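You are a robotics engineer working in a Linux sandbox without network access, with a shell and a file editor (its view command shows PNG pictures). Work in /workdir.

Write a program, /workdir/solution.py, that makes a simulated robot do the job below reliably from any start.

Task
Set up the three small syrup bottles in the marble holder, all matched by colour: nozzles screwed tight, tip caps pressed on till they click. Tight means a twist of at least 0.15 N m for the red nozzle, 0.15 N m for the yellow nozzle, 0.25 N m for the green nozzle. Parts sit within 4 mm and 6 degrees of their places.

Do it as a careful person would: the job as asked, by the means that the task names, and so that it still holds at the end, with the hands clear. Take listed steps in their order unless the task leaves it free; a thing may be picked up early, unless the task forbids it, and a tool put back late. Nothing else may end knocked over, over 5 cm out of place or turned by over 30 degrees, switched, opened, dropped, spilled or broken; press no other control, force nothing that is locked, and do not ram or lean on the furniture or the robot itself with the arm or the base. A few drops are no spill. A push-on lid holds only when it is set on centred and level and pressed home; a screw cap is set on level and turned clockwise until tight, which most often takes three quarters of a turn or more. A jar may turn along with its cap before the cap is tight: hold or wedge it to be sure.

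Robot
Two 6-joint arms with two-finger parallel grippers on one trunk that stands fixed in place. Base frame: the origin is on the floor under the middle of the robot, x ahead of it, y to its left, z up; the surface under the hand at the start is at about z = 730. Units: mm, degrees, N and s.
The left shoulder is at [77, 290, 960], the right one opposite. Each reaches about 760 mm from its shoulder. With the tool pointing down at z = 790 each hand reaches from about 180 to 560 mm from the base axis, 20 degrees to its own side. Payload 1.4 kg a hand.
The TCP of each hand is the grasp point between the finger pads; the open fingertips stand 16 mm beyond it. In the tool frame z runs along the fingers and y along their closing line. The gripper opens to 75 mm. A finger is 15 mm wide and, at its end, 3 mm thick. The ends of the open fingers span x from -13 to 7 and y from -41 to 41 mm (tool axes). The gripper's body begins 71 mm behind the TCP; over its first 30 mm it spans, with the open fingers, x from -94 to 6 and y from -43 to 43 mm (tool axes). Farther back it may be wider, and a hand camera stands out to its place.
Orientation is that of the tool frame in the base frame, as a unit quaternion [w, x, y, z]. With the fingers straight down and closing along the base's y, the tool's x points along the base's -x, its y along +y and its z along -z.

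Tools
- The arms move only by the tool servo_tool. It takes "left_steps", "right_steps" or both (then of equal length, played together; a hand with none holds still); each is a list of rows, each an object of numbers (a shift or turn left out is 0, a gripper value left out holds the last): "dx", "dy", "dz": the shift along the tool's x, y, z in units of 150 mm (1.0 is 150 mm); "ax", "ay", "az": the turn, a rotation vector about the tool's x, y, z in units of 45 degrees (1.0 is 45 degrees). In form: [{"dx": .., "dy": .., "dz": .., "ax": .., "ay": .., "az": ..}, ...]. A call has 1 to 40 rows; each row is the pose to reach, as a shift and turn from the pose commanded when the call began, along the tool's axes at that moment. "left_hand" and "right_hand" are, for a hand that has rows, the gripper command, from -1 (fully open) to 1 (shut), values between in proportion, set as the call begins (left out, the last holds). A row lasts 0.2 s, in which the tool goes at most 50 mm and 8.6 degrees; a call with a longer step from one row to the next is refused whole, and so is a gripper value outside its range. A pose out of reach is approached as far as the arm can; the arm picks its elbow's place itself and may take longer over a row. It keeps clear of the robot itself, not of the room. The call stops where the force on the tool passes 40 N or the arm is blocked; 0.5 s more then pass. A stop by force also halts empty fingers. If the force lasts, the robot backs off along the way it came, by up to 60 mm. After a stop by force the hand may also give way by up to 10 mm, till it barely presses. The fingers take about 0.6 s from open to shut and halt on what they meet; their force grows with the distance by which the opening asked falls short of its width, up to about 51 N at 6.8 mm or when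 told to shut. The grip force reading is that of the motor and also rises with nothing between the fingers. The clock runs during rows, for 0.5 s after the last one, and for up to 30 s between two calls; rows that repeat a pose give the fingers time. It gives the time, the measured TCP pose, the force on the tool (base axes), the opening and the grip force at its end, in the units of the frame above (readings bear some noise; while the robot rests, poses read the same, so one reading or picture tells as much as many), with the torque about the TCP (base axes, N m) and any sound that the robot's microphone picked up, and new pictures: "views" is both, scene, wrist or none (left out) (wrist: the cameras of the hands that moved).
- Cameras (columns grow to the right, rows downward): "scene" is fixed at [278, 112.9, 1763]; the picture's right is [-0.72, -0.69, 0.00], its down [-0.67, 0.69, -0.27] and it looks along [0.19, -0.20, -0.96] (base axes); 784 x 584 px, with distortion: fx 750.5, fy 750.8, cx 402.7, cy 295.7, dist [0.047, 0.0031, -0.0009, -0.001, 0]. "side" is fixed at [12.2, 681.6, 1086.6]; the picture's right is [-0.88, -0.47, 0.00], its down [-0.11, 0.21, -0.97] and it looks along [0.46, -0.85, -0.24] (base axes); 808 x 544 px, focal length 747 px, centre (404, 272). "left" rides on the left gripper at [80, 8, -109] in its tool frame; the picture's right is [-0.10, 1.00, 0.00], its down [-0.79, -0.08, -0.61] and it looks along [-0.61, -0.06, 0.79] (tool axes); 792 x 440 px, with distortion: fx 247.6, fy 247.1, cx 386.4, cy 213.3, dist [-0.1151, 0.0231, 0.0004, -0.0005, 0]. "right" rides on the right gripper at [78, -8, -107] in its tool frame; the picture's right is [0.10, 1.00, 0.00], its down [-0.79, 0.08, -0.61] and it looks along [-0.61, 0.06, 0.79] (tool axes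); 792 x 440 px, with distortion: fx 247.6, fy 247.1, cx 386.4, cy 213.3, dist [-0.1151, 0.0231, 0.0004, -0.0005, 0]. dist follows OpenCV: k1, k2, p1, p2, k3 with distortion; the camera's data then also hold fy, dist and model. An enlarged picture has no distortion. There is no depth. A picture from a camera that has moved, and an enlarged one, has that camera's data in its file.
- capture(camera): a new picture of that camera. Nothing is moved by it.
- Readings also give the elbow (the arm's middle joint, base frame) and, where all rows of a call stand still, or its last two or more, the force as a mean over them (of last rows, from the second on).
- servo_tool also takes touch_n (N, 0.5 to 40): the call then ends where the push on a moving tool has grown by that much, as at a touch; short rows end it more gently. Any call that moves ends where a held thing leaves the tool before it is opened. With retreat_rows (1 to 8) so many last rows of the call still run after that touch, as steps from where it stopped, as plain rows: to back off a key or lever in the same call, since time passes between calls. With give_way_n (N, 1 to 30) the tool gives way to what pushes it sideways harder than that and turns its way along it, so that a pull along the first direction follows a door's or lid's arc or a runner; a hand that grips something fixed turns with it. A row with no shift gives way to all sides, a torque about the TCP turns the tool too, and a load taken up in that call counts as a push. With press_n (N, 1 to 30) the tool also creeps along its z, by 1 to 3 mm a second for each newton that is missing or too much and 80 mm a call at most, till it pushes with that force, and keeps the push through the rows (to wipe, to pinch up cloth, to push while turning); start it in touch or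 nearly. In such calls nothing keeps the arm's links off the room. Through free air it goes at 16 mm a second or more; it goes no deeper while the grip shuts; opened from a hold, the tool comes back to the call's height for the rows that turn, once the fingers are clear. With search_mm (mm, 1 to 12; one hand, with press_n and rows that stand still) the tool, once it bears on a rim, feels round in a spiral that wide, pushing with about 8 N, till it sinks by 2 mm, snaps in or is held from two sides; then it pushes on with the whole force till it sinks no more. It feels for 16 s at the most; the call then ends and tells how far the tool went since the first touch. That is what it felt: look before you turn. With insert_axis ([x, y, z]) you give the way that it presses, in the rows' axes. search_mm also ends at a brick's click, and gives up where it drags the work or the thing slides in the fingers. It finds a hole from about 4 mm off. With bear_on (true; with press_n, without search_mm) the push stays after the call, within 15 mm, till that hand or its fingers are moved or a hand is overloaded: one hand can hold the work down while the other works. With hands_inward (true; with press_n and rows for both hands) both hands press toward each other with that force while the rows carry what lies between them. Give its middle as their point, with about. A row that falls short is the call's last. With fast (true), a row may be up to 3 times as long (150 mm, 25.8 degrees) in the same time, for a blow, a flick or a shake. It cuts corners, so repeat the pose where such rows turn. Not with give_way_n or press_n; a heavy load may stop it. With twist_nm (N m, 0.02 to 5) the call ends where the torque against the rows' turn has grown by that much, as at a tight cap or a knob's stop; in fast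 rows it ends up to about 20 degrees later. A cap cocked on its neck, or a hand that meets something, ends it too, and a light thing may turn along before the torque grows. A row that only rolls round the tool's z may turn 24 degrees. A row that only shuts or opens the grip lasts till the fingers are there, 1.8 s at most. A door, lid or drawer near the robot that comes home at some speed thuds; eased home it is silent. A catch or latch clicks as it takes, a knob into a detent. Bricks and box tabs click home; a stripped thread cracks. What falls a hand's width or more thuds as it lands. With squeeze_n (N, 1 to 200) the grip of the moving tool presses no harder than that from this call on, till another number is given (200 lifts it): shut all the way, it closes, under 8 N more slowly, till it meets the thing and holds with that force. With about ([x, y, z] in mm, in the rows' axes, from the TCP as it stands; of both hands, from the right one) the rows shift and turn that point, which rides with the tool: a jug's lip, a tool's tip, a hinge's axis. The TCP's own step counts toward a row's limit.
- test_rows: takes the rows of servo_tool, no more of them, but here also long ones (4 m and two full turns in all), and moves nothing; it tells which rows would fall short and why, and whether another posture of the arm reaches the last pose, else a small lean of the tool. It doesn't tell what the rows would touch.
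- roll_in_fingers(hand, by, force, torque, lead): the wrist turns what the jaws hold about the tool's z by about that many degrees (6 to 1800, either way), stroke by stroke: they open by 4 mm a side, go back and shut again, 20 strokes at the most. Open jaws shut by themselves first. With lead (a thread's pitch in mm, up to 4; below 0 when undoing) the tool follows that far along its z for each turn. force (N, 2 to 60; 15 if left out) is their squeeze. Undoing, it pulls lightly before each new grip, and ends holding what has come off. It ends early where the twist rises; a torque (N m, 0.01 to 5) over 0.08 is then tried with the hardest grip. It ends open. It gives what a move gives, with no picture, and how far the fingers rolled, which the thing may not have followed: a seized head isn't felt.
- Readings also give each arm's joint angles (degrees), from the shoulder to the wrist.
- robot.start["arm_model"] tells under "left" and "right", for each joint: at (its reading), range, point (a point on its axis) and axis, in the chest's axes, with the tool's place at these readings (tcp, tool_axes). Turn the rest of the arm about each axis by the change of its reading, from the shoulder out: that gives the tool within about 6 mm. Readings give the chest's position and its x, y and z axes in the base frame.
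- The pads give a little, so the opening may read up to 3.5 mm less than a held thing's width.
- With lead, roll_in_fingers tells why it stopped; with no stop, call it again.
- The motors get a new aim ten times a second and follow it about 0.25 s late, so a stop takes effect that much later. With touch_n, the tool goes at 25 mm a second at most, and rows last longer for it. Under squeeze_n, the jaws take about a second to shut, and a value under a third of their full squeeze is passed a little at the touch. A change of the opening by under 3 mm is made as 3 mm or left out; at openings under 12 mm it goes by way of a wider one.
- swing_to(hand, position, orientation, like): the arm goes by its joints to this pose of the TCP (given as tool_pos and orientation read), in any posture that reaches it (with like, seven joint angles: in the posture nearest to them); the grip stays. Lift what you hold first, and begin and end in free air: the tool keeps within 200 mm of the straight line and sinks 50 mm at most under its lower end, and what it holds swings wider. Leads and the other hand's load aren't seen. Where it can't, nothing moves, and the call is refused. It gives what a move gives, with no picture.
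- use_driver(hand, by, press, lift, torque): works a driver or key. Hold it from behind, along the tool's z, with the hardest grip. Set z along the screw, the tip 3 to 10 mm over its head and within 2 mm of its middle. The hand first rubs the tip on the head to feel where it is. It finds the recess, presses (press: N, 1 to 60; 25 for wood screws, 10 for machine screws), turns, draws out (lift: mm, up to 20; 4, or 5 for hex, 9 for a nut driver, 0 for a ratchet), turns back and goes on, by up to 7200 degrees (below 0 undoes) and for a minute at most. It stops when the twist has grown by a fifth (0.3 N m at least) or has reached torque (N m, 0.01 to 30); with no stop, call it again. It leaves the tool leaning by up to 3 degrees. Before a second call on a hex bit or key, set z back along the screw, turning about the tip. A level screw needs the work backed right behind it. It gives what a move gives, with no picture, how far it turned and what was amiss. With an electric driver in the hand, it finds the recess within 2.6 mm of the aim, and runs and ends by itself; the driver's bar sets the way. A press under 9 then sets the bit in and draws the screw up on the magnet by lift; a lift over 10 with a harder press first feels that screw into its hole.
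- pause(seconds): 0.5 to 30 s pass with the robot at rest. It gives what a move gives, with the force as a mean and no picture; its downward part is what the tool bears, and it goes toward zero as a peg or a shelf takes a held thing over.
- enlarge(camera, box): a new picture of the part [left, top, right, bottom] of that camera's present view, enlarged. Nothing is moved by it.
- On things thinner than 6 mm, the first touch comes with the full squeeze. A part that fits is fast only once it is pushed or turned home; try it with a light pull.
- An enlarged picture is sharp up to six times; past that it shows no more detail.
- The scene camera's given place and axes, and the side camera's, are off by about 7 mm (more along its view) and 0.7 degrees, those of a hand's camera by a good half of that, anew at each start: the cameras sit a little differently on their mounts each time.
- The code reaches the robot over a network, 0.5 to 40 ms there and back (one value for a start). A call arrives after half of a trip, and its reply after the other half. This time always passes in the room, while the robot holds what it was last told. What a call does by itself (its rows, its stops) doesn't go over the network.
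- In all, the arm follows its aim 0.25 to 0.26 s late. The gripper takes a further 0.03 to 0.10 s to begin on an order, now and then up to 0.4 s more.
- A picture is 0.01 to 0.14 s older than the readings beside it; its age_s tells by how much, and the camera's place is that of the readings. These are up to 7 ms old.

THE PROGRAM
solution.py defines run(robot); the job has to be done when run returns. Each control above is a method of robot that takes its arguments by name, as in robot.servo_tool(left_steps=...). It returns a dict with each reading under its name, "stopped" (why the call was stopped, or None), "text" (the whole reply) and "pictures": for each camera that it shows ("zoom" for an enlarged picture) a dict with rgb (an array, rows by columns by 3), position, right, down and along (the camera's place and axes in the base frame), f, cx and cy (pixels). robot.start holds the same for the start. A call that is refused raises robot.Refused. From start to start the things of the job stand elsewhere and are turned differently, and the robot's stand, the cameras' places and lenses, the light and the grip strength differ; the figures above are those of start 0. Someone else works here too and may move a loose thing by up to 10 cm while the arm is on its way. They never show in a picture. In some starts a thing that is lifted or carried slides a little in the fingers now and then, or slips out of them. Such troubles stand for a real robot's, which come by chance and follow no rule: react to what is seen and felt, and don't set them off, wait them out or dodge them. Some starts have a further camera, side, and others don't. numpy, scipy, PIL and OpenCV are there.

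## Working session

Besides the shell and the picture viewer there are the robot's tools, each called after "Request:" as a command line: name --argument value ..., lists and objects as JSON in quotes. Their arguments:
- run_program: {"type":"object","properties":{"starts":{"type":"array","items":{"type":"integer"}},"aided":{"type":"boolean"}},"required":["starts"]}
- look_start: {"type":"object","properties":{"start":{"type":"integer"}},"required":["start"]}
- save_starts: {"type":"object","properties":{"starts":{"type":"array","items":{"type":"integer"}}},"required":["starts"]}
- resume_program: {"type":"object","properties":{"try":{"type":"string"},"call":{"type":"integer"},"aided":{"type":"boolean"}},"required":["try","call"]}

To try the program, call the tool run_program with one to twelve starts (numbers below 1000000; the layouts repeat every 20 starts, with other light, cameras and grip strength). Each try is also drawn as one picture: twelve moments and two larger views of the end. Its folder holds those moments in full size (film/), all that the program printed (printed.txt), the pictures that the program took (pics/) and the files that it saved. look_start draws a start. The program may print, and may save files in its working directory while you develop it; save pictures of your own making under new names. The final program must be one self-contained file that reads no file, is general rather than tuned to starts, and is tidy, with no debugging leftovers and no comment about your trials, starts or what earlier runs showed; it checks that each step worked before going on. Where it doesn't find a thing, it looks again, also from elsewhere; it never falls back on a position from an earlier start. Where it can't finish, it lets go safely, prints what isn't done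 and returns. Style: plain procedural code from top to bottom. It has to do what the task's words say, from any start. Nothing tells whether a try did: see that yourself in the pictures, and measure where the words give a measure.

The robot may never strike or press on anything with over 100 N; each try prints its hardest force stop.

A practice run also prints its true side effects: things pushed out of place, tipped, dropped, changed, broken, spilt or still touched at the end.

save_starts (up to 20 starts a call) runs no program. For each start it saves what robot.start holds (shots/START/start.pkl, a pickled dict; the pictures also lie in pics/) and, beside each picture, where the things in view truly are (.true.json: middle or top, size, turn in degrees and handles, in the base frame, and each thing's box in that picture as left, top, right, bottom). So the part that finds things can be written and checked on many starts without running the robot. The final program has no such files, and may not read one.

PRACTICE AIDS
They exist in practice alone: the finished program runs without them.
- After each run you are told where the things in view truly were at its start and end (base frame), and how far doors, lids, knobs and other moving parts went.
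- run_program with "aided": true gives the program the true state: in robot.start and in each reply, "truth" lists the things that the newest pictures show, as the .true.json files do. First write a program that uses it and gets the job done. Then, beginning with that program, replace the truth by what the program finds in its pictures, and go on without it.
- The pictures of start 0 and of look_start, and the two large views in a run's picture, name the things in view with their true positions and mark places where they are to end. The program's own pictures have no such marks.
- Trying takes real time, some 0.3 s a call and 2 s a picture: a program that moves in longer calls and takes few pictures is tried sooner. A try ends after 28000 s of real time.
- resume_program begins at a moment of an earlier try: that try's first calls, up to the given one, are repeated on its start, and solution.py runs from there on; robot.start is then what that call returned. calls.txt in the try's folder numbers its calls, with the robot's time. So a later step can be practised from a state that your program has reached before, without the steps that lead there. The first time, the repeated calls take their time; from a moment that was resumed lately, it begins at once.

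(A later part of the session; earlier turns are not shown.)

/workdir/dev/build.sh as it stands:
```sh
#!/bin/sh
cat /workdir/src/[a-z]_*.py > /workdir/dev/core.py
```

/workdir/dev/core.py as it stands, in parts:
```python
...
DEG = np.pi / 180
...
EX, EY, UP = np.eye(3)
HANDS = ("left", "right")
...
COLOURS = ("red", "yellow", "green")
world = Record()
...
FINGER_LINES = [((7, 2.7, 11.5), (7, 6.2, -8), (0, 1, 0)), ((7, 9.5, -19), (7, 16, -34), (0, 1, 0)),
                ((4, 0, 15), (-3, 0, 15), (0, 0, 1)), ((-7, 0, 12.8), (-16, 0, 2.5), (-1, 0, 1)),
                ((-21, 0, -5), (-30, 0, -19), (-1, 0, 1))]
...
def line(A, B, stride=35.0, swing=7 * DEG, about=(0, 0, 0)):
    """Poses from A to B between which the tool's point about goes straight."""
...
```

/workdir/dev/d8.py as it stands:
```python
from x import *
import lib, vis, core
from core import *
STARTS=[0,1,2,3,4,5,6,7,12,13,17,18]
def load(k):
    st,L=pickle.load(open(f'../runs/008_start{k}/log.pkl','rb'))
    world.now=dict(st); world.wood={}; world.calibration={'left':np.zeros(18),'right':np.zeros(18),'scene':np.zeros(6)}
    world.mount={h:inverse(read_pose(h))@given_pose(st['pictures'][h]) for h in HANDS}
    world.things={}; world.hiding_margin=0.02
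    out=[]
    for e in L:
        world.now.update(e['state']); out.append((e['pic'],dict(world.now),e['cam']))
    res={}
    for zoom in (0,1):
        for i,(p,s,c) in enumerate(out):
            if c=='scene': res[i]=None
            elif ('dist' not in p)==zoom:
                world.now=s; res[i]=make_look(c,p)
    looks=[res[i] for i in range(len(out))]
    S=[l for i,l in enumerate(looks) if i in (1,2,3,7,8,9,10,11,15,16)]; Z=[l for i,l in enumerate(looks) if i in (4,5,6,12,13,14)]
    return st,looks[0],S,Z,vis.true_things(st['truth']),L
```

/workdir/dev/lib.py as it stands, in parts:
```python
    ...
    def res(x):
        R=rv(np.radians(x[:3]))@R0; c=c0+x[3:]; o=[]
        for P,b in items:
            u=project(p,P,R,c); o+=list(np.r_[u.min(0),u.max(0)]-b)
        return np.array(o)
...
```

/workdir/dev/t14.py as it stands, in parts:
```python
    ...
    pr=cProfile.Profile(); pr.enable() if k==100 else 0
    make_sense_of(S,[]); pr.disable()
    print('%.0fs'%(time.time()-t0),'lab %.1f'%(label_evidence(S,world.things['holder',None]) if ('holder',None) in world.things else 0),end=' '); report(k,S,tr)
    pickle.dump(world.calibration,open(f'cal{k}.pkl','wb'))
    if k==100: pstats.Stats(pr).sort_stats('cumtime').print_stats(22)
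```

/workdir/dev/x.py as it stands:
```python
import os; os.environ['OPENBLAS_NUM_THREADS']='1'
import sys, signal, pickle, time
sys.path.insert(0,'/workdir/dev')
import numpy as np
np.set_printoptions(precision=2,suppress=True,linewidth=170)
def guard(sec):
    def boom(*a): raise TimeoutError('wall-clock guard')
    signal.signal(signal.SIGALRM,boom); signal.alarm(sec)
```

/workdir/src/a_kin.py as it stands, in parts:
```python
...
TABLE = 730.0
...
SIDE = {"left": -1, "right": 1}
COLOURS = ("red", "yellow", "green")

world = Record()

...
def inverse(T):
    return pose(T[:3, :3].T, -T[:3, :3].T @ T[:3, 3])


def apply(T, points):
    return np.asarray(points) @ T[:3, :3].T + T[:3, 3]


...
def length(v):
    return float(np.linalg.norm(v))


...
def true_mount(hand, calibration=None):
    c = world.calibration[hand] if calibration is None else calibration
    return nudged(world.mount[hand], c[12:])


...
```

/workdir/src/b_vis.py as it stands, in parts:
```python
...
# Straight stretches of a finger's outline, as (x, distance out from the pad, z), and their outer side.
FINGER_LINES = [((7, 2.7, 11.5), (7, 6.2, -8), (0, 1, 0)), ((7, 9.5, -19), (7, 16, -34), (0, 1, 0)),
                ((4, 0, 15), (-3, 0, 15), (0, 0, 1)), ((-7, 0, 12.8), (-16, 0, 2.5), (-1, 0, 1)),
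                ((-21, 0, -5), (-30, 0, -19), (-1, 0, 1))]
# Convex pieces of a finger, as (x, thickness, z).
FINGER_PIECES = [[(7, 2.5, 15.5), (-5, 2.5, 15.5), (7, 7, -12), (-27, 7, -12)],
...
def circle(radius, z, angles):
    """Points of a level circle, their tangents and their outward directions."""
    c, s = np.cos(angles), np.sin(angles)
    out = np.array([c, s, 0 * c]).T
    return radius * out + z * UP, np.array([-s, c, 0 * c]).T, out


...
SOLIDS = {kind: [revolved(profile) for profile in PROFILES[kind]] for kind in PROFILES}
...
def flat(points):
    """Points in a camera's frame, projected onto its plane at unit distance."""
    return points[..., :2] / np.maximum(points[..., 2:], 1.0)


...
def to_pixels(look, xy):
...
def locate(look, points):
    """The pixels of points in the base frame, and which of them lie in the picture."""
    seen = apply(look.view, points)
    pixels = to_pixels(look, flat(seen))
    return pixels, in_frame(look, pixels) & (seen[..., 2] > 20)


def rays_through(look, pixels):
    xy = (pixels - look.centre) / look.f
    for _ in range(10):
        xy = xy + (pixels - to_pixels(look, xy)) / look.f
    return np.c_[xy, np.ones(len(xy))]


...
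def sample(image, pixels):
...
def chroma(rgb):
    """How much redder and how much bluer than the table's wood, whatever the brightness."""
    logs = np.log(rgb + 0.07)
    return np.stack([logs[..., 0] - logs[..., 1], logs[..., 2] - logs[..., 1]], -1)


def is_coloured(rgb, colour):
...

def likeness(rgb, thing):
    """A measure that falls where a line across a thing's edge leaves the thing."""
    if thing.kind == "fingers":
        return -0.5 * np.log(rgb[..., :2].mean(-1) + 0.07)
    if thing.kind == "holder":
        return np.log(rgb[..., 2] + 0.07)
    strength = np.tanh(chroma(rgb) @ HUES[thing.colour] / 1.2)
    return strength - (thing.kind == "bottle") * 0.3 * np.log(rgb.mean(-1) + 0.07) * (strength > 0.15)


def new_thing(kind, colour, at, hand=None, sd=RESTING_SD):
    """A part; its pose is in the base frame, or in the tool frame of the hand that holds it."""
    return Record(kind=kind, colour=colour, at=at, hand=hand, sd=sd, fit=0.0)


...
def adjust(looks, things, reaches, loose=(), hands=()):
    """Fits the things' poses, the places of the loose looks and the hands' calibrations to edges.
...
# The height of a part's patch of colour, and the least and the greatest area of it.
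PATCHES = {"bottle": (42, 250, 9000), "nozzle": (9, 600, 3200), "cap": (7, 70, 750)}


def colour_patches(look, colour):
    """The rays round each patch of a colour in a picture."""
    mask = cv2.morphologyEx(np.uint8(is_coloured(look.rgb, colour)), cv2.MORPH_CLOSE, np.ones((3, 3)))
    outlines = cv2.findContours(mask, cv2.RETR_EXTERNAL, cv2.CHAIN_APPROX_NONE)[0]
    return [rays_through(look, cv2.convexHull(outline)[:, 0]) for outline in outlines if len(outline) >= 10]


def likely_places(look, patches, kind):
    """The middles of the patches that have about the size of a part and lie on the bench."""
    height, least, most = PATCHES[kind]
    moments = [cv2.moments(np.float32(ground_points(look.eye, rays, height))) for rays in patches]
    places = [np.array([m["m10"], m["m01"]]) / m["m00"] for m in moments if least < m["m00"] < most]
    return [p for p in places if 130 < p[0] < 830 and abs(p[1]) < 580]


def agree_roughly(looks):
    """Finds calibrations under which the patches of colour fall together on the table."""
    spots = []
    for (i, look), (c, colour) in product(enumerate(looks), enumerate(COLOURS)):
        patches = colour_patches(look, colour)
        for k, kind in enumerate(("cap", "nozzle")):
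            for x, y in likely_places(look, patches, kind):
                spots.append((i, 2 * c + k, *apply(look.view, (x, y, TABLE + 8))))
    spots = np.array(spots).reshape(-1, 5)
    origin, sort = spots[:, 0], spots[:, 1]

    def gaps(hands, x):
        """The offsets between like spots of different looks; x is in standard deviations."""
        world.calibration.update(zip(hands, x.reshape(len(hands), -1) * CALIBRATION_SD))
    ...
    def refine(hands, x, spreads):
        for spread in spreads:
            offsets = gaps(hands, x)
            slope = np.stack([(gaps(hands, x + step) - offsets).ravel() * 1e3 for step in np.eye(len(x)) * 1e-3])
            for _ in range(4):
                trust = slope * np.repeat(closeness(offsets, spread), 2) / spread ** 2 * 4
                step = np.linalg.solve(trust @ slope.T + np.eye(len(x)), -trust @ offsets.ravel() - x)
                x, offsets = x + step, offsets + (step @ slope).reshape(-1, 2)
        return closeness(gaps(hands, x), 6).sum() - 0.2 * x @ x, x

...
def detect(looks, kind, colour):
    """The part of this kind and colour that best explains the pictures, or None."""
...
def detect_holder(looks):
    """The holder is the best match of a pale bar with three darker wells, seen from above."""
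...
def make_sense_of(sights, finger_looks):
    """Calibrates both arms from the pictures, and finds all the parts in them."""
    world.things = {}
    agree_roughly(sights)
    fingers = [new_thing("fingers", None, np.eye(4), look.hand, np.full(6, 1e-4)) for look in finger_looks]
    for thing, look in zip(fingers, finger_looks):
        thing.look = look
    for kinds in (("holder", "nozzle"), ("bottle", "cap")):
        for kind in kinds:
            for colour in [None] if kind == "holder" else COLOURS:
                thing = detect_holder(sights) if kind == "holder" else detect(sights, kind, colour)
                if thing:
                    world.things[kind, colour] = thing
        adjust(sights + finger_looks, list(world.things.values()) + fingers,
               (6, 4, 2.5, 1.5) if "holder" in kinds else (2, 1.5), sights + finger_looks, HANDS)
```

View /workdir/dev/v.png

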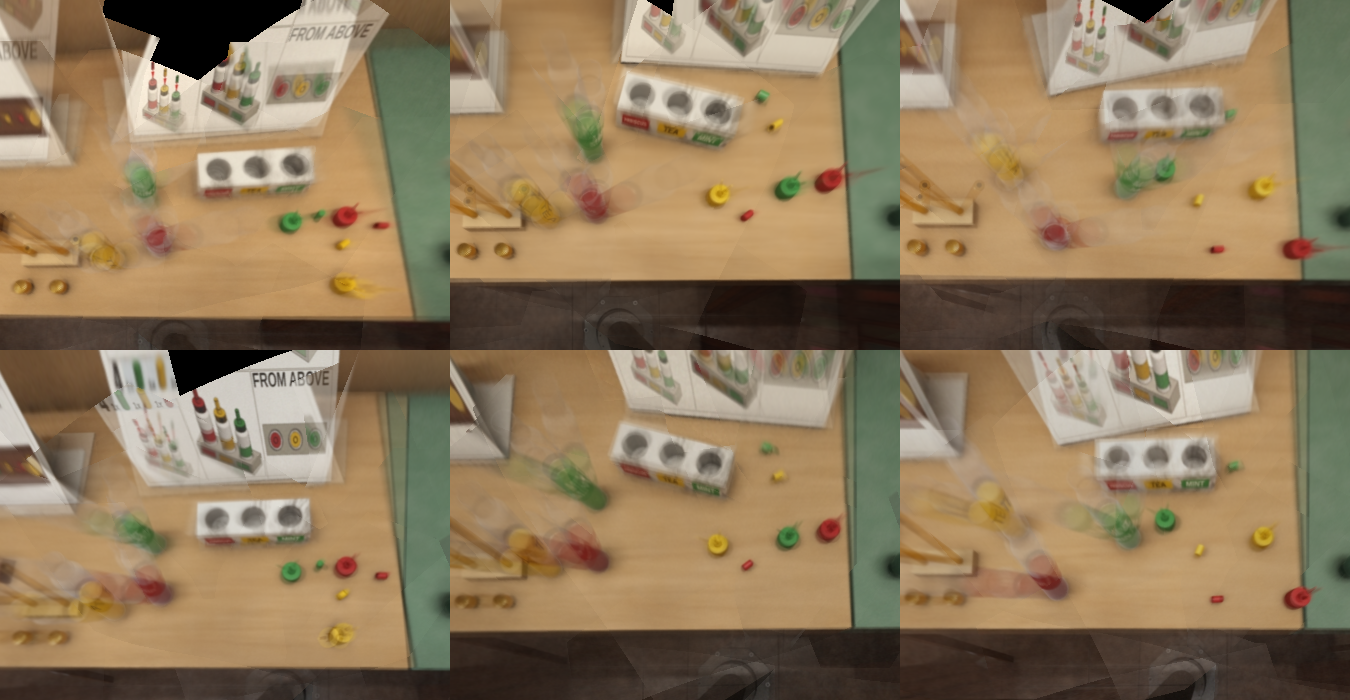

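```bash
cd /workdir; python - <<'E'
s=open('src/b_vis.py').read()
s=s.replace('''def likeness(''','''def is_wood(rgb):
    red, blue = np.moveaxis(chroma(rgb), -1, 0)
    return (abs(red) < 0.13) & (abs(blue + 0.6 * red) < 0.13) & (rgb[..., 1] > 0.4)


def likeness(''')
a=s.index('def colour_patches'); b=s.index('def likely_places')
s=s[:a]+'''def colour_patches(look, colour, wood_share=0.15):
    """The rays round each patch of a colour that has at least this share of wood about it."""
    mask = cv2.morphologyEx(np.uint8(is_coloured(look.rgb, colour)), cv2.MORPH_CLOSE, np.ones((3, 3)))
    patches = []
    for outline in cv2.findContours(mask, cv2.RETR_EXTERNAL, cv2.CHAIN_APPROX_NONE)[0]:
        out = outline[:, 0] - outline[:, 0].mean(0)
        around = outline[:, 0] + out * (0.2 + 3 / (np.hypot(*out.T)[:, None] + 1e-6))
        if len(outline) >= 10 and is_wood(sample(look.rgb, around)).mean() >= wood_share:
            patches.append(rays_through(look, cv2.convexHull(outline)[:, 0]))
    return patches


'''+s[b:]
s=s.replace("        patches = colour_patches(look, colour)\n","        patches = colour_patches(look, colour, 0.55)\n")
s=s.replace("/ spread ** 2 * 4","/ spread ** 2")
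open('src/b_vis.py','w').write(s)
E
sh dev/build.sh; cd dev; cat > t16.py <<'E'
from d8 import *
rows=[]
for k,i in ((1,7),(17,6),(18,2),(5,8),(13,1),(4,3)):
    st,sc,S,Z,tr,L=load(k); l=S[i]
    v=np.clip(l.rgb*[180,145,100],0,255); w=is_wood(l.rgb); v[w]=v[w]*[.5,.6,1.6]
    for c,col in zip(COLOURS,[(255,0,0),(255,255,0),(0,255,0)]): v[is_coloured(l.rgb,c)]=col
    rows.append(v)
cv2.imwrite('v.png',np.clip(np.vstack([np.hstack(rows[i:i+2]) for i in (0,2,4)]),0,255)[...,::-1])
E
timeout 100 python t16.py; (timeout 400 python t14.py 0 1 2 3 4 5 > o1.txt 2>&1 & timeout 400 python t14.py 6 7 12 13 17 18 > o2.txt 2>&1; wait); cut -c1-210 o1.txt | grep -v '^$'; cat o2.txt
```

```text
7s lab 2.0 0 wh 0.2/0.93/0° rb 0.2/0.72 yb 0.4/0.71 gb 0.5/0.78 rn 1.0/0.94 rc 0.5/0.95/178° yn 0.9/0.79 yc 1.0/0.92/177° gn 0.5/0.89 gc 0.5/0.91/2°
9s lab -7.6 1 wh 0.4/0.87/179° rb 0.7/0.67 yb 0.7/0.73 gb 0.7/0.78 rn 0.5/0.94 rc 0.9/0.79/178° yn 0.4/0.65 yc 0.6/0.90/0° gn 0.5/0.92 gc 4.6/0.21/0°
8s lab 2.9 2 wh 0.6/0.91/0° rb 0.4/0.69 yb 0.4/0.80 gb 0.4/0.80 rn 0.3/0.80 rc 0.4/0.94/180° yn 0.3/0.91 yc 1.1/0.87/177° gn 0.3/0.94 gc 0.8/0.80/179°
8s lab 2.7 3 wh 0.0/0.84/0° rb 0.8/0.70 yb 0.7/0.71 gb 0.5/0.77 rn 0.5/0.95 rc 0.6/0.91/180° yn 0.1/0.93 yc 1.1/0.86/0° gn 0.9/0.91 gc 0.4/0.64/4°
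7s lab 2.6 4 wh 0.5/0.83/0° rb 0.4/0.72 yb 1.1/0.72 gb 0.4/0.77 rn 0.2/0.97 rc 0.5/0.96/180° yn 0.3/0.92 yc 1.2/0.86/5° gn 0.5/0.91 gc 0.4/0.93/1°
8s lab -8.4 5 wh 0.3/0.88/179° rb 0.6/0.75 yb 0.8/0.48 gb 0.6/0.74 rn 0.5/0.94 rc 0.3/0.98/0° yn 0.6/0.91 yc 0.9/0.80/177° gn 0.3/0.90 gc 0.8/0.86/180°
7s lab -3.1 6 wh 0.1/0.90/180° rb 0.6/0.72 yb 0.6/0.73 gb 0.2/0.54 rn 0.4/0.96 rc 0.8/0.93/180° yn 0.8/0.82 yc 0.5/0.88/3° gn 0.1/0.93 gc 1.1/0.91/179°
8s lab -2.1 7 wh 0.4/0.87/180° rb 0.8/0.73 yb 0.3/0.76 gb 0.4/0.77 rn 0.3/0.88 rc 0.5/0.92/2° yn 0.9/0.90 yc 0.8/0.78/8° gn 0.4/0.93 gc 1.0/0.76/1°
7s lab 4.8 12 wh 0.4/0.84/0° rb 0.5/0.74 yb 0.3/0.76 gb 0.4/0.73 rn 1.0/0.97 rc 0.3/0.93/180° yn 0.3/0.92 yc 0.3/0.94/177° gn 0.7/0.95 gc 0.1/0.93/0°
8s lab -6.9 13 wh 0.5/0.80/180° rb 0.4/0.71 yb 0.3/0.71 gb 0.2/0.78 rn 0.5/0.90 rc 0.6/0.89/177° yn 0.1/0.86 yc 0.4/0.94/1° gn 0.4/0.96 gc 1.3/0.86/4°
7s lab -5.4 17 wh 0.3/0.87/180° rb 0.9/0.81 yb 0.3/0.70 gb 0.1/0.68 rn 0.8/0.98 rc 1.4/0.88/0° yn 0.6/0.76 yc 1.2/0.86/176° gn 0.6/0.95 gc 0.3/0.92/180°
9s lab 2.2 18 wh 0.2/0.75/0° rb 0.6/0.68 yb 1.4/0.68 gb 0.1/0.74 rn 0.7/0.96 rc 1.7/0.84/178° yn 0.7/0.86 yc 0.7/0.86/176° gn 0.9/0.93 gc 0.2/0.93/180°[ WARN:0@1.350] global loadsave.cpp:1063 imwrite_ Unsupported depth image for selected encoder is fallbacked to CV_8U.
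```

View /workdir/dev/v.png

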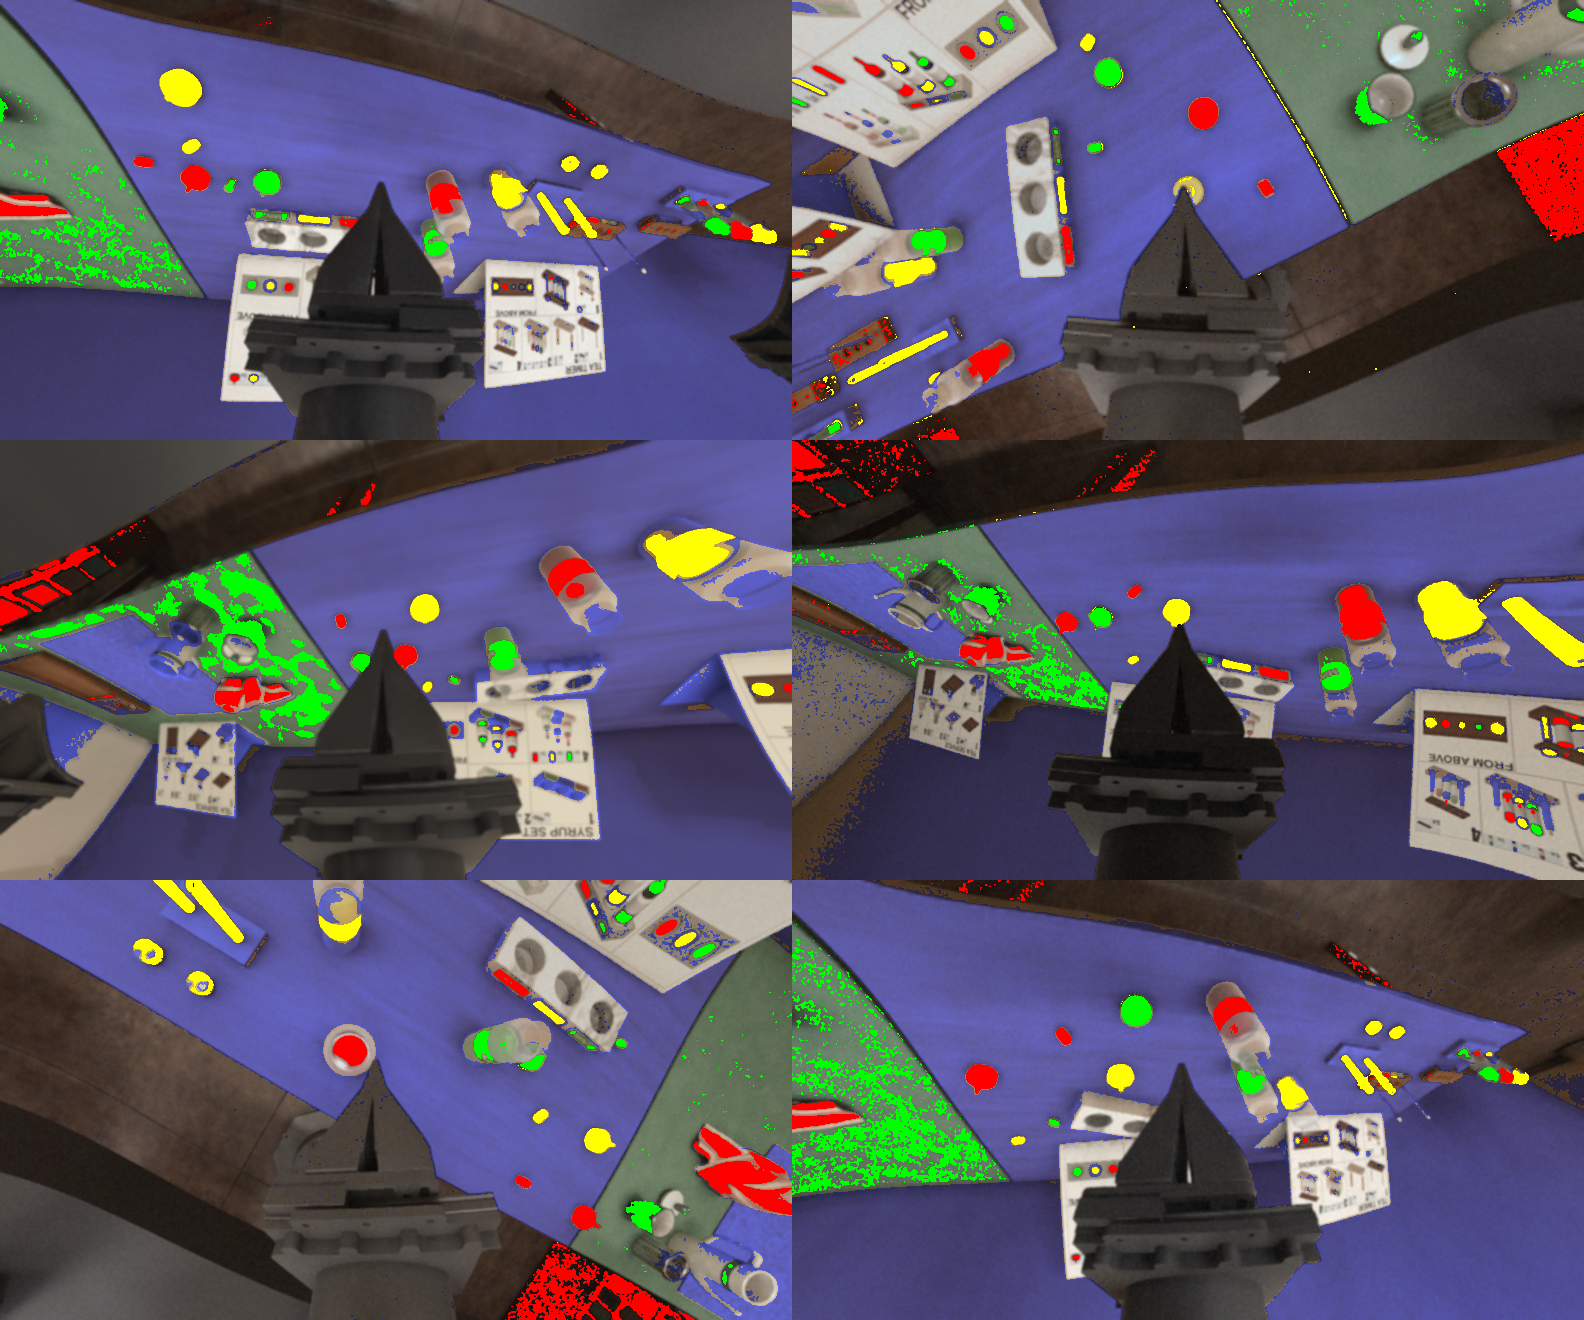

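```bash
cd /workdir/dev; cat > t17.py <<'E'
from d8 import *
A=np.full((900,900,3),255,np.uint8); B=A.copy(); inner=[];outer=[]
rng=np.random.default_rng(0)
for k in STARTS:
    st,sc,S,Z,tr,L=load(k); world.calibration=pickle.load(open(f'cal{k}.pkl','rb'))
    for l in Z:
        if l.gap<70: continue
        M=true_mount(l.hand); col=tuple(int(c) for c in rng.integers(0,200,3))
        g=l.rgb[...,:2].mean(-1); m=np.uint8(g<0.62); m=cv2.morphologyEx(m,cv2.MORPH_OPEN,np.ones((5,5)))
        for c in cv2.findContours(m,cv2.RETR_EXTERNAL,cv2.CHAIN_APPROX_NONE)[0]:
            if cv2.contourArea(c)<15000: continue
            c=c[:,0].astype(float); c=c[(c[:,0]>2)&(c[:,0]<788)&(c[:,1]<436)&(c[:,1]>2)]
            r=rays_through(l,c)@M[:3,:3].T; s=np.sign(c[:,0].mean()-396); o=M[:3,3]
            P=o+r*((s*l.gap/2-o[1])/r[:,1])[:,None]; Q=o+r*((7-o[0])/r[:,0])[:,None]; t=s*Q[:,1]-l.gap/2
            for p in P[t<0.3]: cv2.circle(A,(int(750+p[0]*12),int(600+p[2]*12)),0,col,-1)
            for q,tt in zip(Q[t>-.3],t[t>-.3]): cv2.circle(B,(int(300+tt*12),int(600+q[2]*12)),0,col,-1)
for I,x0 in ((A,750),(B,300)):
    for v in range(-60,40,10): cv2.line(I,(x0+v*12,0),(x0+v*12,900),(200,200,200) if v else (0,0,255),1); cv2.line(I,(0,600+v*12),(900,600+v*12),(200,200,200) if v else (0,0,255),1)
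for a,b,_ in FINGER_LINES:
    if a[1]: cv2.line(B,(int(300+a[1]*12),int(600+a[2]*12)),(int(300+b[1]*12),int(600+b[2]*12)),(0,0,255),2)
    else: cv2.line(A,(int(750+a[0]*12),int(600+a[2]*12)),(int(750+b[0]*12),int(600+b[2]*12)),(0,0,255),2)
cv2.imwrite('v.png',np.hstack([A[:850],B[:850,200:700]]))
C=np.array([pickle.load(open(f'cal{k}.pkl','rb'))[h] for k in STARTS for h in HANDS]); sc=np.r_[np.full(6,1/DEG),1,1,1,np.full(3,1/DEG),1,1,1,np.full(3,1/DEG)]
print((C*sc).mean(0),(C*sc).std(0),sep='\n')
E
timeout 100 python t17.py
```

```text
[-0.15  0.33  0.28 -0.79 -0.34 -1.04 -0.4   0.07 -1.35 -0.09 -0.54  0.    2.48  0.16 -2.83  0.14  0.03 -0.02]
[0.26 0.31 0.24 2.08 1.63 2.28 7.81 2.05 2.19 0.21 0.38 0.03 3.35 2.44 4.6  0.18 0.23 0.11]
```

View /workdir/dev/v.png

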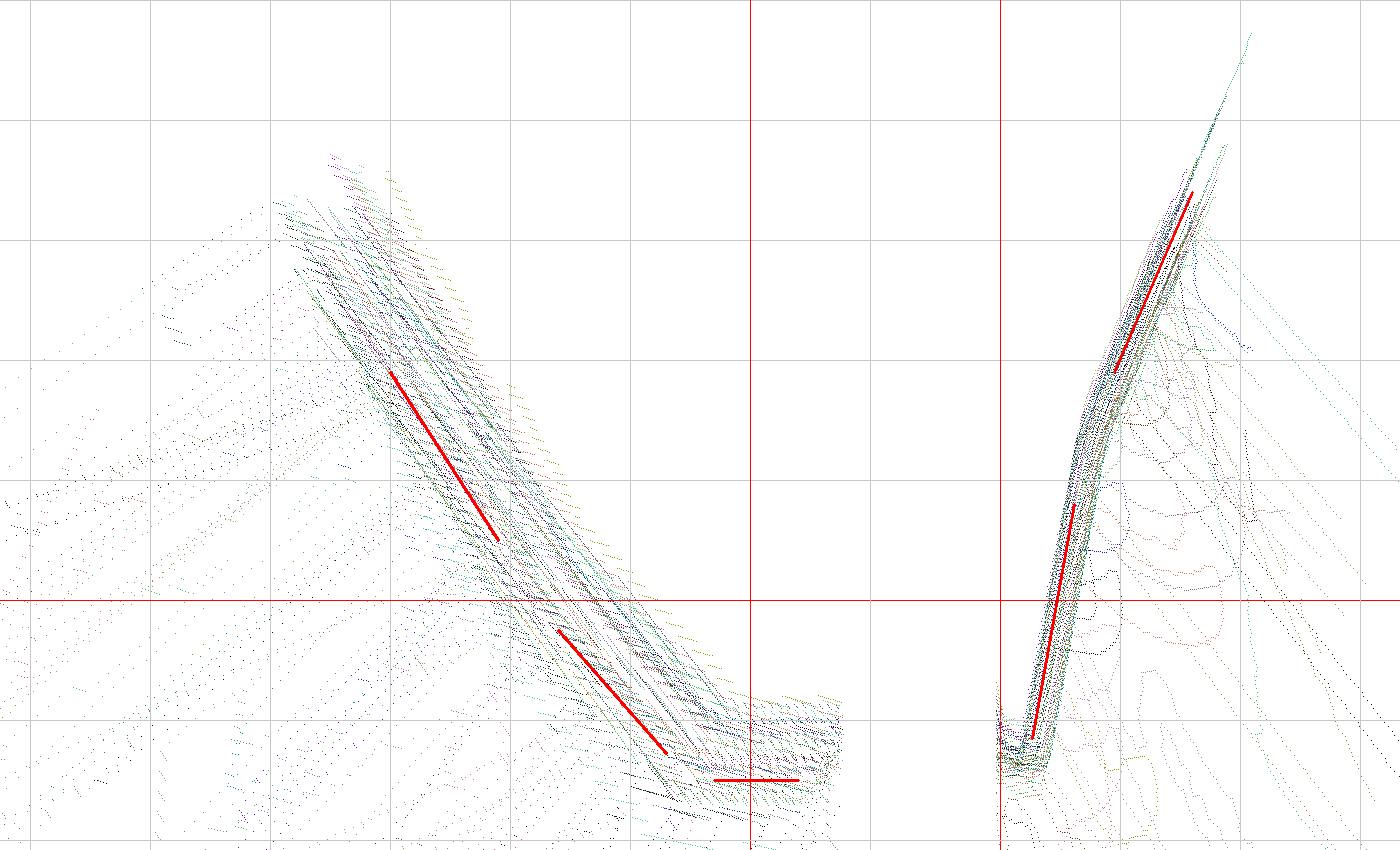

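```bash
cd /workdir/dev; cat > t18.py <<'E'
from d8 import *
D=[]
for k in STARTS:
    st,sc,S,Z,tr,L=load(k); cal=pickle.load(open(f'cal{k}.pkl','rb'))
    for h in HANDS: D.append((h,dict(world.mount),[l for l in Z if l.hand==h and l.gap>10],cal[h],dict(world.now)))
lines=[[np.array(a,float),np.array(b,float),np.array(o,float)] for a,b,o in 
 [((7,2.9,11),(7,6.2,-8),(0,1,0)),((7,9.5,-19),(7,16,-34),(0,1,0)),((3,0,14),(-3,0,14),(0,0,1)),((-7,0,11.5),(-15,0,2),(-1,0,1)),((-21,0,-5),(-30,0,-19),(-1,0,1))]]
mounts=[np.zeros(18) for d in D]
for it in range(9):
    core.FINGER_LINES=lines; res=[[] for _ in lines]; fits=[]
    for n,(h,m,Z,cal,now) in enumerate(D):
        world.mount=m; world.calibration[h]=mounts[n].copy(); world.now=now
        F=[new_thing("fingers",None,np.eye(4),h,np.full(6,1e-4)) for l in Z]
        for f,l in zip(F,Z): f.look=l
        adjust(Z,F,(8,5,3,1.5,.7) if it==0 else (1.5,.7),Z,[h]); mounts[n]=world.calibration[h].copy(); fits.append(F[0].fit)
        for f,l in zip(F,Z):
            e=f.edges[0]; V=inverse(true_mount(h))
            for p,nm,ms in zip(e.points,e.normal,e.miss):
                s=np.sign(p[1]); u=p*[1,s,1]-EY*l.gap/2
                for j,(a,b,o) in enumerate(lines):
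                    t=(u-a)@(b-a)/((b-a)@(b-a))
                    if 0<=t<=1 and length(a+t*(b-a)-u)<.01:
                        g=(flat(apply(V,p+o*[1,s,1]*.01))-flat(apply(V,p)))@nm/.01*l.f[0]; res[j].append((t,g,ms))
    for j,r in enumerate(res):
        t,g,ms=np.array(r).T; w=1/np.sqrt(.3**2+ms**2)
        d=np.linalg.lstsq(np.c_[(1-t)*g,t*g]*w[:,None],-ms*w,rcond=None)[0]
        lines[j][0]=lines[j][0]+d[0]*lines[j][2]; lines[j][1]=lines[j][1]+d[1]*lines[j][2]
    M=np.array(mounts)[:,12:]
    print(it,np.round(np.mean(fits),2),np.min(fits).round(2),[round(np.median(abs(np.array(r)[:,2])),2) for r in res],M.mean(0)[:3],M.mean(0)[3:]/DEG)
for l in lines: print(l[0].round(2),l[1].round(2))
C=np.array([d[3][12:] for d in D]); print(np.c_[M[:,:3],M[:,3:]/DEG,C[:,:3],C[:,3:]/DEG,fits].round(1)); print((M-C)[:,:3].mean(0),(M-C)[:,:3].std(0),M[:,:3].std(0))
E
timeout 300 python t18.py
```

```text
0 0.96 0.44 [np.float64(0.17), np.float64(0.19), np.float64(0.38), np.float64(0.5), np.float64(1.09)] [ 1.81  0.11 -1.42] [ 0.06 -0.11 -0.02]
1 0.97 0.46 [np.float64(0.11), np.float64(0.12), np.float64(0.34), np.float64(0.28), np.float64(0.87)] [ 1.9   0.07 -1.65] [ 0.08 -0.1  -0.02]
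2 0.97 0.58 [np.float64(0.1), np.float64(0.11), np.float64(0.28), np.float64(0.26), np.float64(0.81)] [ 1.93  0.02 -1.85] [ 0.09 -0.06 -0.03]
3 0.99 0.95 [np.float64(0.1), np.float64(0.11), np.float64(0.24), np.float64(0.25), np.float64(0.77)] [ 1.89  0.01 -1.9 ] [ 0.09 -0.03 -0.04]
4 0.99 0.95 [np.float64(0.1), np.float64(0.11), np.float64(0.22), np.float64(0.24), np.float64(0.76)] [ 1.83  0.01 -1.91] [ 0.09 -0.01 -0.04]
5 0.99 0.94 [np.float64(0.1), np.float64(0.11), np.float64(0.2), np.float64(0.24), np.float64(0.75)] [ 1.78  0.01 -1.92] [ 0.09  0.02 -0.04]
6 0.99 0.95 [np.float64(0.1), np.float64(0.11), np.float64(0.2), np.float64(0.24), np.float64(0.74)] [ 1.73  0.   -1.93] [ 0.09  0.04 -0.04]
7 0.99 0.95 [np.float64(0.1), np.float64(0.11), np.float64(0.19), np.float64(0.24), np.float64(0.75)] [ 1.69  0.   -1.94] [ 0.09  0.06 -0.04]
8 0.99 0.95 [np.float64(0.1), np.float64(0.11), np.float64(0.19), np.float64(0.24), np.float64(0.74)] [ 1.65  0.   -1.95] [ 0.09  0.08 -0.04]
[ 7.    2.91 11.  ] [ 7.    6.28 -8.  ]
[  7.     9.54 -19.  ] [  7.    15.83 -34.  ]
[ 3.    0.   14.45] [-3.    0.   14.47]
[-7.2  0.  11.7] [-15.49   0.     2.49]
[-20.75   0.    -5.25] [-29.95   0.   -19.05]
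[[  0.4  -2.5   5.1   0.3   0.2   0.1   0.6  -2.8   4.5   0.3   0.1   0.1   1. ]
 [  6.7  -2.5 -10.6   0.4   0.5  -0.1   7.9  -1.1 -11.5   0.4   0.5   0.    1. ]
 [ -1.    0.8   3.1  -0.2   0.3   0.1  -1.    1.4   2.   -0.    0.5  -0.1   1. ]
 [  1.    3.2  -6.1  -0.1   0.2  -0.2   3.3   3.1  -8.1  -0.1   0.2  -0.1   1. ]
 [ -0.    2.2   3.3   0.4  -0.6   0.   -0.2   2.4   1.    0.5  -0.4  -0.1   1. ]
 [  8.5  -1.    0.2   0.5  -0.2  -0.3   9.3   0.2  -0.5   0.3  -0.2  -0.    1. ]
 [  6.8  -7.7  -7.4  -0.    0.2   0.1   7.4  -6.2  -7.6   0.1   0.1   0.3   1. ]
 [ -1.5   2.2   6.4   0.1   0.2  -0.2   0.1   2.7   4.7   0.2   0.2  -0.2   1. ]
 [  0.5  -1.4  -1.3   0.3  -0.   -0.    1.8  -2.1  -2.1   0.2  -0.1   0.1   1. ]
 [  4.5   1.6  -3.9  -0.    0.2  -0.2   5.1   1.1  -5.    0.1   0.2  -0.1   1. ]
 [ -2.6   4.3   4.3  -0.3  -0.   -0.1  -2.    4.2   1.7  -0.1   0.1  -0.2   1. ]
 [  2.5  -0.2  -6.   -0.    0.3  -0.3   2.7   0.1  -7.2   0.1   0.1  -0.1   1. ]
 [ -1.2  -1.9   1.3   0.3  -0.1  -0.1   0.   -2.   -0.1   0.4  -0.1   0.    1. ]
 [  1.5   1.5  -1.1   0.1   0.    0.    1.4   0.9  -0.8   0.1  -0.   -0.1   1. ]
 [  0.   -0.3  -3.6   0.1   0.    0.1   0.   -0.6  -2.5   0.3  -0.    0.    1. ]
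 [  6.3  -3.1 -13.6  -0.2   0.4   0.2   6.9  -2.6 -13.1  -0.1   0.2   0.1   1. ]
 [ -0.4  -0.8  -3.    0.1   0.    0.2   0.7  -0.7  -2.5   0.1   0.    0.    1. ]
 [  1.9   0.5  -3.7   0.3   0.2  -0.    4.3   0.1  -5.2   0.4  -0.1  -0.    1. ]
 [  0.7   6.3  -5.8  -0.1  -0.3   0.1   1.7   5.   -6.5   0.2  -0.3  -0.2   1. ]
 [ -4.7   1.8   3.1   0.1   0.3  -0.2  -3.8   1.4  -0.3  -0.    0.2  -0.    1. ]
 [  4.   -0.   -1.8  -0.    0.1  -0.1   4.3   0.9  -1.   -0.    0.    0.    1. ]
 [  4.9  -3.1  -7.    0.2  -0.2  -0.1   6.7  -2.6  -7.    0.1  -0.3   0.1   1. ]
 [  3.1   1.4   1.   -0.    0.3  -0.1   3.4   1.2   1.4  -0.1   0.3   0.    1. ]
 [ -2.3  -1.2   0.1   0.   -0.1  -0.   -1.   -0.3  -2.2  -0.1  -0.3   0.    1. ]]
[-0.83 -0.16  0.88] [0.69 0.69 1.15] [3.28 2.81 4.96]
```

```bash
cd /workdir; python - <<'E'
s=open('src/b_vis.py').read()
a=s.index('FINGER_LINES = ['); b=s.index('# Convex pieces of a finger')
s=s[:a]+'''FINGER_LINES = [((7, 2.9, 11), (7, 6.3, -8), (0, 1, 0)), ((7, 9.55, -19), (7, 15.85, -34), (0, 1, 0)),
                ((3, 0, 14.45), (-3, 0, 14.45), (0, 0, 1)), ((-7.2, 0, 11.7), (-15.5, 0, 2.5), (-1, 0, 1))]
'''+s[b:]
a=s.index('    for kinds in (("holder", "nozzle"), ("bottle", "cap")):')
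s=s[:a]+'''    for wanted, reaches in ((PARTS[:4], (8, 5, 3, 2, 1.5)), (PARTS, (3, 1.5)), (PARTS, (1.5,))):
        for kind, colour in wanted:
            if (kind, colour) not in world.things or world.things[kind, colour].fit < 0.6:
                thing = detect_holder(sights) if kind == "holder" else detect(sights, kind, colour)
                if thing:
                    world.things[kind, colour] = thing
        adjust(sights + finger_looks, list(world.things.values()) + fingers, reaches,
               sights + finger_looks, HANDS)


def chart_table(sights):
    """Marks how high the table may be covered by things that are no part of the job."""
    spots = np.stack(np.meshgrid(CHART_X, CHART_Y, TABLE + np.array([0, 45, 85]), indexing="ij"), -1)
    free = np.zeros(spots.shape[:3], bool)
    for look in sights:
        mask = np.uint8(is_wood(look.rgb))
        for thing in world.things.values():
            corners = apply(look.view @ thing.at, np.vstack(SOLIDS[thing.kind]))
            corners = corners[(corners[:, 2] > 20) & (np.hypot(*flat(corners).T) < 1.9)]
            if len(corners) > 3:
                outline = cv2.convexHull(np.int32(to_pixels(look, flat(corners))))
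                cv2.polylines(cv2.fillConvexPoly(mask, outline, 1), [outline], True, 1, 6)
        mask = cv2.erode(np.float32(mask), np.ones((3, 3)))
        for level in range(3):
            pixels, inside = locate(look, spots[:, :, level])
            free[:, :, level] |= inside & (sample(mask, pixels) > 0.9)
    near = CHART_X[:, None] < 540
    covered = ~free[:, :, 0] | near & ~free[:, :, 1] & ~free[:, :, 2]
    world.chart = cv2.dilate(np.float32(covered * np.where(near, 110, 330)), np.ones((3, 3)))


'''
s=s.replace('''

def colour_patches''','''CHART_X, CHART_Y = np.arange(120, 900, 5.0), np.arange(-650, 650, 5.0)


def colour_patches''').replace('"cap": (7, 70, 750)}CHART_X','"cap": (7, 70, 750)}\nCHART_X')
open('src/b_vis.py','w').write(s)
s=open('src/a_kin.py').read()
s=s.replace('''COLOURS = ("red", "yellow", "green")
''','''COLOURS = ("red", "yellow", "green")
PARTS = [("holder", None)] + list(product(("nozzle", "bottle", "cap"), COLOURS))
''')
open('src/a_kin.py','w').write(s)
s=open('dev/t14.py').read()
s=s.replace("make_sense_of(S,[])","make_sense_of(S,[z for z in Z if z.gap>70]); chart_table(S)")
s=s.replace("    pickle.dump(world.calibration,open(f'cal{k}.pkl','wb'))","    pickle.dump((world.calibration,world.things,world.chart),open(f'w{k}.pkl','wb'))")
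open('dev/t14.py','w').write(s)
E
sh dev/build.sh; grep -n "CHART_X, " -B2 -A2 src/b_vis.py | head; cd dev; (timeout 400 python t14.py 0 1 2 3 4 5 > o1.txt 2>&1 & timeout 400 python t14.py 6 7 12 13 17 18 > o2.txt 2>&1; wait); cut -c1-210 o1.txt | grep -v '^$'; cat o2.txt
cat > t19.py <<'E'
from d8 import *
ims=[]
for k in STARTS:
    c,th,ch=pickle.load(open(f'w{k}.pkl','rb'))
    I=np.repeat((255-ch*.6)[...,None],3,2).astype(np.uint8); I=cv2.resize(I,None,fx=2,fy=2,interpolation=0)
    for t in th.values():
        P=apply(t.at,np.vstack(SOLIDS[t.kind])); cv2.fillConvexPoly(I,cv2.convexHull(np.int32(np.c_[(P[:,1]+650)/2.5,(P[:,0]-120)/2.5])),{'red':(0,0,255),'yellow':(0,200,255),'green':(0,200,0),None:(255,150,150)}[t.colour])
    I=np.ascontiguousarray(I[::-1,::-1]); cv2.putText(I,str(k),(5,25),0,1,(0,0,255),2); I[:2]=0;I[:,:2]=0; ims.append(I)
cv2.imwrite('v.png',np.vstack([np.hstack(ims[i:i+3]) for i in (0,3,6,9)]))
E
timeout 60 python t19.py
```

```text
362-# The height of a part's patch of colour, and the least and the greatest area of it.
363-PATCHES = {"bottle": (42, 250, 9000), "nozzle": (9, 600, 3200), "cap": (7, 70, 750)}
364:CHART_X, CHART_Y = np.arange(120, 900, 5.0), np.arange(-650, 650, 5.0)
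365-
366-
--
541-def chart_table(sights):
542-    """Marks how high the table may be covered by things that are no part of the job."""
543:    spots = np.stack(np.meshgrid(CHART_X, CHART_Y, TABLE + np.array([0, 45, 85]), indexing="ij"), -1)
544-    free = np.zeros(spots.shape[:3], bool)
9s lab 2.0 0 wh 0.2/0.92/0° rb 0.4/0.73 yb 0.7/0.59 gb 0.9/0.76 rn 1.4/0.34 rc 0.4/0.95/178° yn 1.0/0.04 yc 1.3/0.92/178° gn 0.7/0.13 gc 0.3/0.91/1°
11s lab -7.6 1 wh 0.4/0.86/179° rb 0.7/0.68 yb 0.7/0.73 gb 0.6/0.80 rn 0.6/0.94 rc 0.9/0.76/178° yn 0.5/0.19 yc 0.7/0.90/1° gn 0.5/0.93 gc 3.0/0.00/0°
9s lab 2.9 2 wh 0.5/0.90/0° rb 0.5/0.71 yb 0.3/0.80 gb 0.4/0.75 rn 0.4/0.54 rc 0.3/0.94/180° yn 0.4/0.89 yc 0.7/0.88/176° gn 0.6/0.49 gc 0.9/0.88/180°
9s lab 2.7 3 wh 0.1/0.82/0° rb 0.8/0.51 yb 0.9/0.70 gb 0.6/0.77 rn 0.7/0.95 rc 1.0/0.91/180° yn 0.1/0.95 yc 1.1/0.88/1° gn 1.1/0.94 gc 1.0/0.68/4°
8s lab 2.6 4 wh 0.6/0.84/0° rb 0.2/0.73 yb 1.4/0.73 gb 0.6/0.75 rn 0.6/0.76 rc 0.7/0.95/180° yn 0.6/0.93 yc 0.7/0.87/5° gn 0.6/0.74 gc 0.7/0.93/1°
10s lab -8.4 5 wh 0.3/0.87/180° rb 0.4/0.77 yb 0.4/0.75 gb 0.6/0.03 rn 0.3/0.86 rc 0.3/0.98/0° yn 0.5/0.94 yc 0.7/0.84/177° gn 0.3/0.88 gc 0.7/0.89/180°
12s lab -3.1 6 wh 0.1/0.90/180° rb 0.6/0.73 yb 0.6/0.48 gb 0.4/0.75 rn 0.5/0.96 rc 0.8/0.93/180° yn 0.7/0.07 yc 0.7/0.87/3° gn 0.1/0.93 gc 1.5/0.92/179°
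10s lab -2.1 7 wh 0.5/0.88/180° rb 0.9/0.75 yb 0.3/0.76 gb 0.5/0.77 rn 0.4/0.11 rc 0.4/0.93/2° yn 1.1/0.83 yc 1.0/0.74/11° gn 0.4/0.56 gc 0.9/0.80/0°
8s lab 4.8 12 wh 0.4/0.83/0° rb 0.3/0.73 yb 0.4/0.77 gb 0.4/0.74 rn 0.8/0.98 rc 0.2/0.92/180° yn 0.3/0.93 yc 0.4/0.93/176° gn 0.6/0.97 gc 0.4/0.07/0°
9s lab -6.9 13 wh 0.6/0.81/180° rb 0.3/0.68 yb 0.3/0.71 gb 0.4/0.78 rn 1.1/0.88 rc 0.6/0.87/178° yn 0.1/0.18 yc 0.4/0.94/1° gn 0.4/0.97 gc 0.6/0.94/1°
8s lab -5.4 17 wh 0.3/0.85/180° rb 1.3/0.79 yb 1.0/0.70 gb 0.3/0.64 rn 1.2/0.98 rc 2.1/0.89/0° yn 0.9/0.27 yc 0.9/0.86/176° gn 0.9/0.93 gc 0.6/0.91/179°
9s lab 2.2 18 wh 0.6/0.75/0° rb 0.9/0.71 yb 1.9/0.68 gb 0.2/0.75 rn 0.9/0.48 rc 2.2/0.85/178° yn 0.9/0.94 yc 1.2/0.81/176° gn 1.2/0.24 gc 0.5/0.95/179°
```

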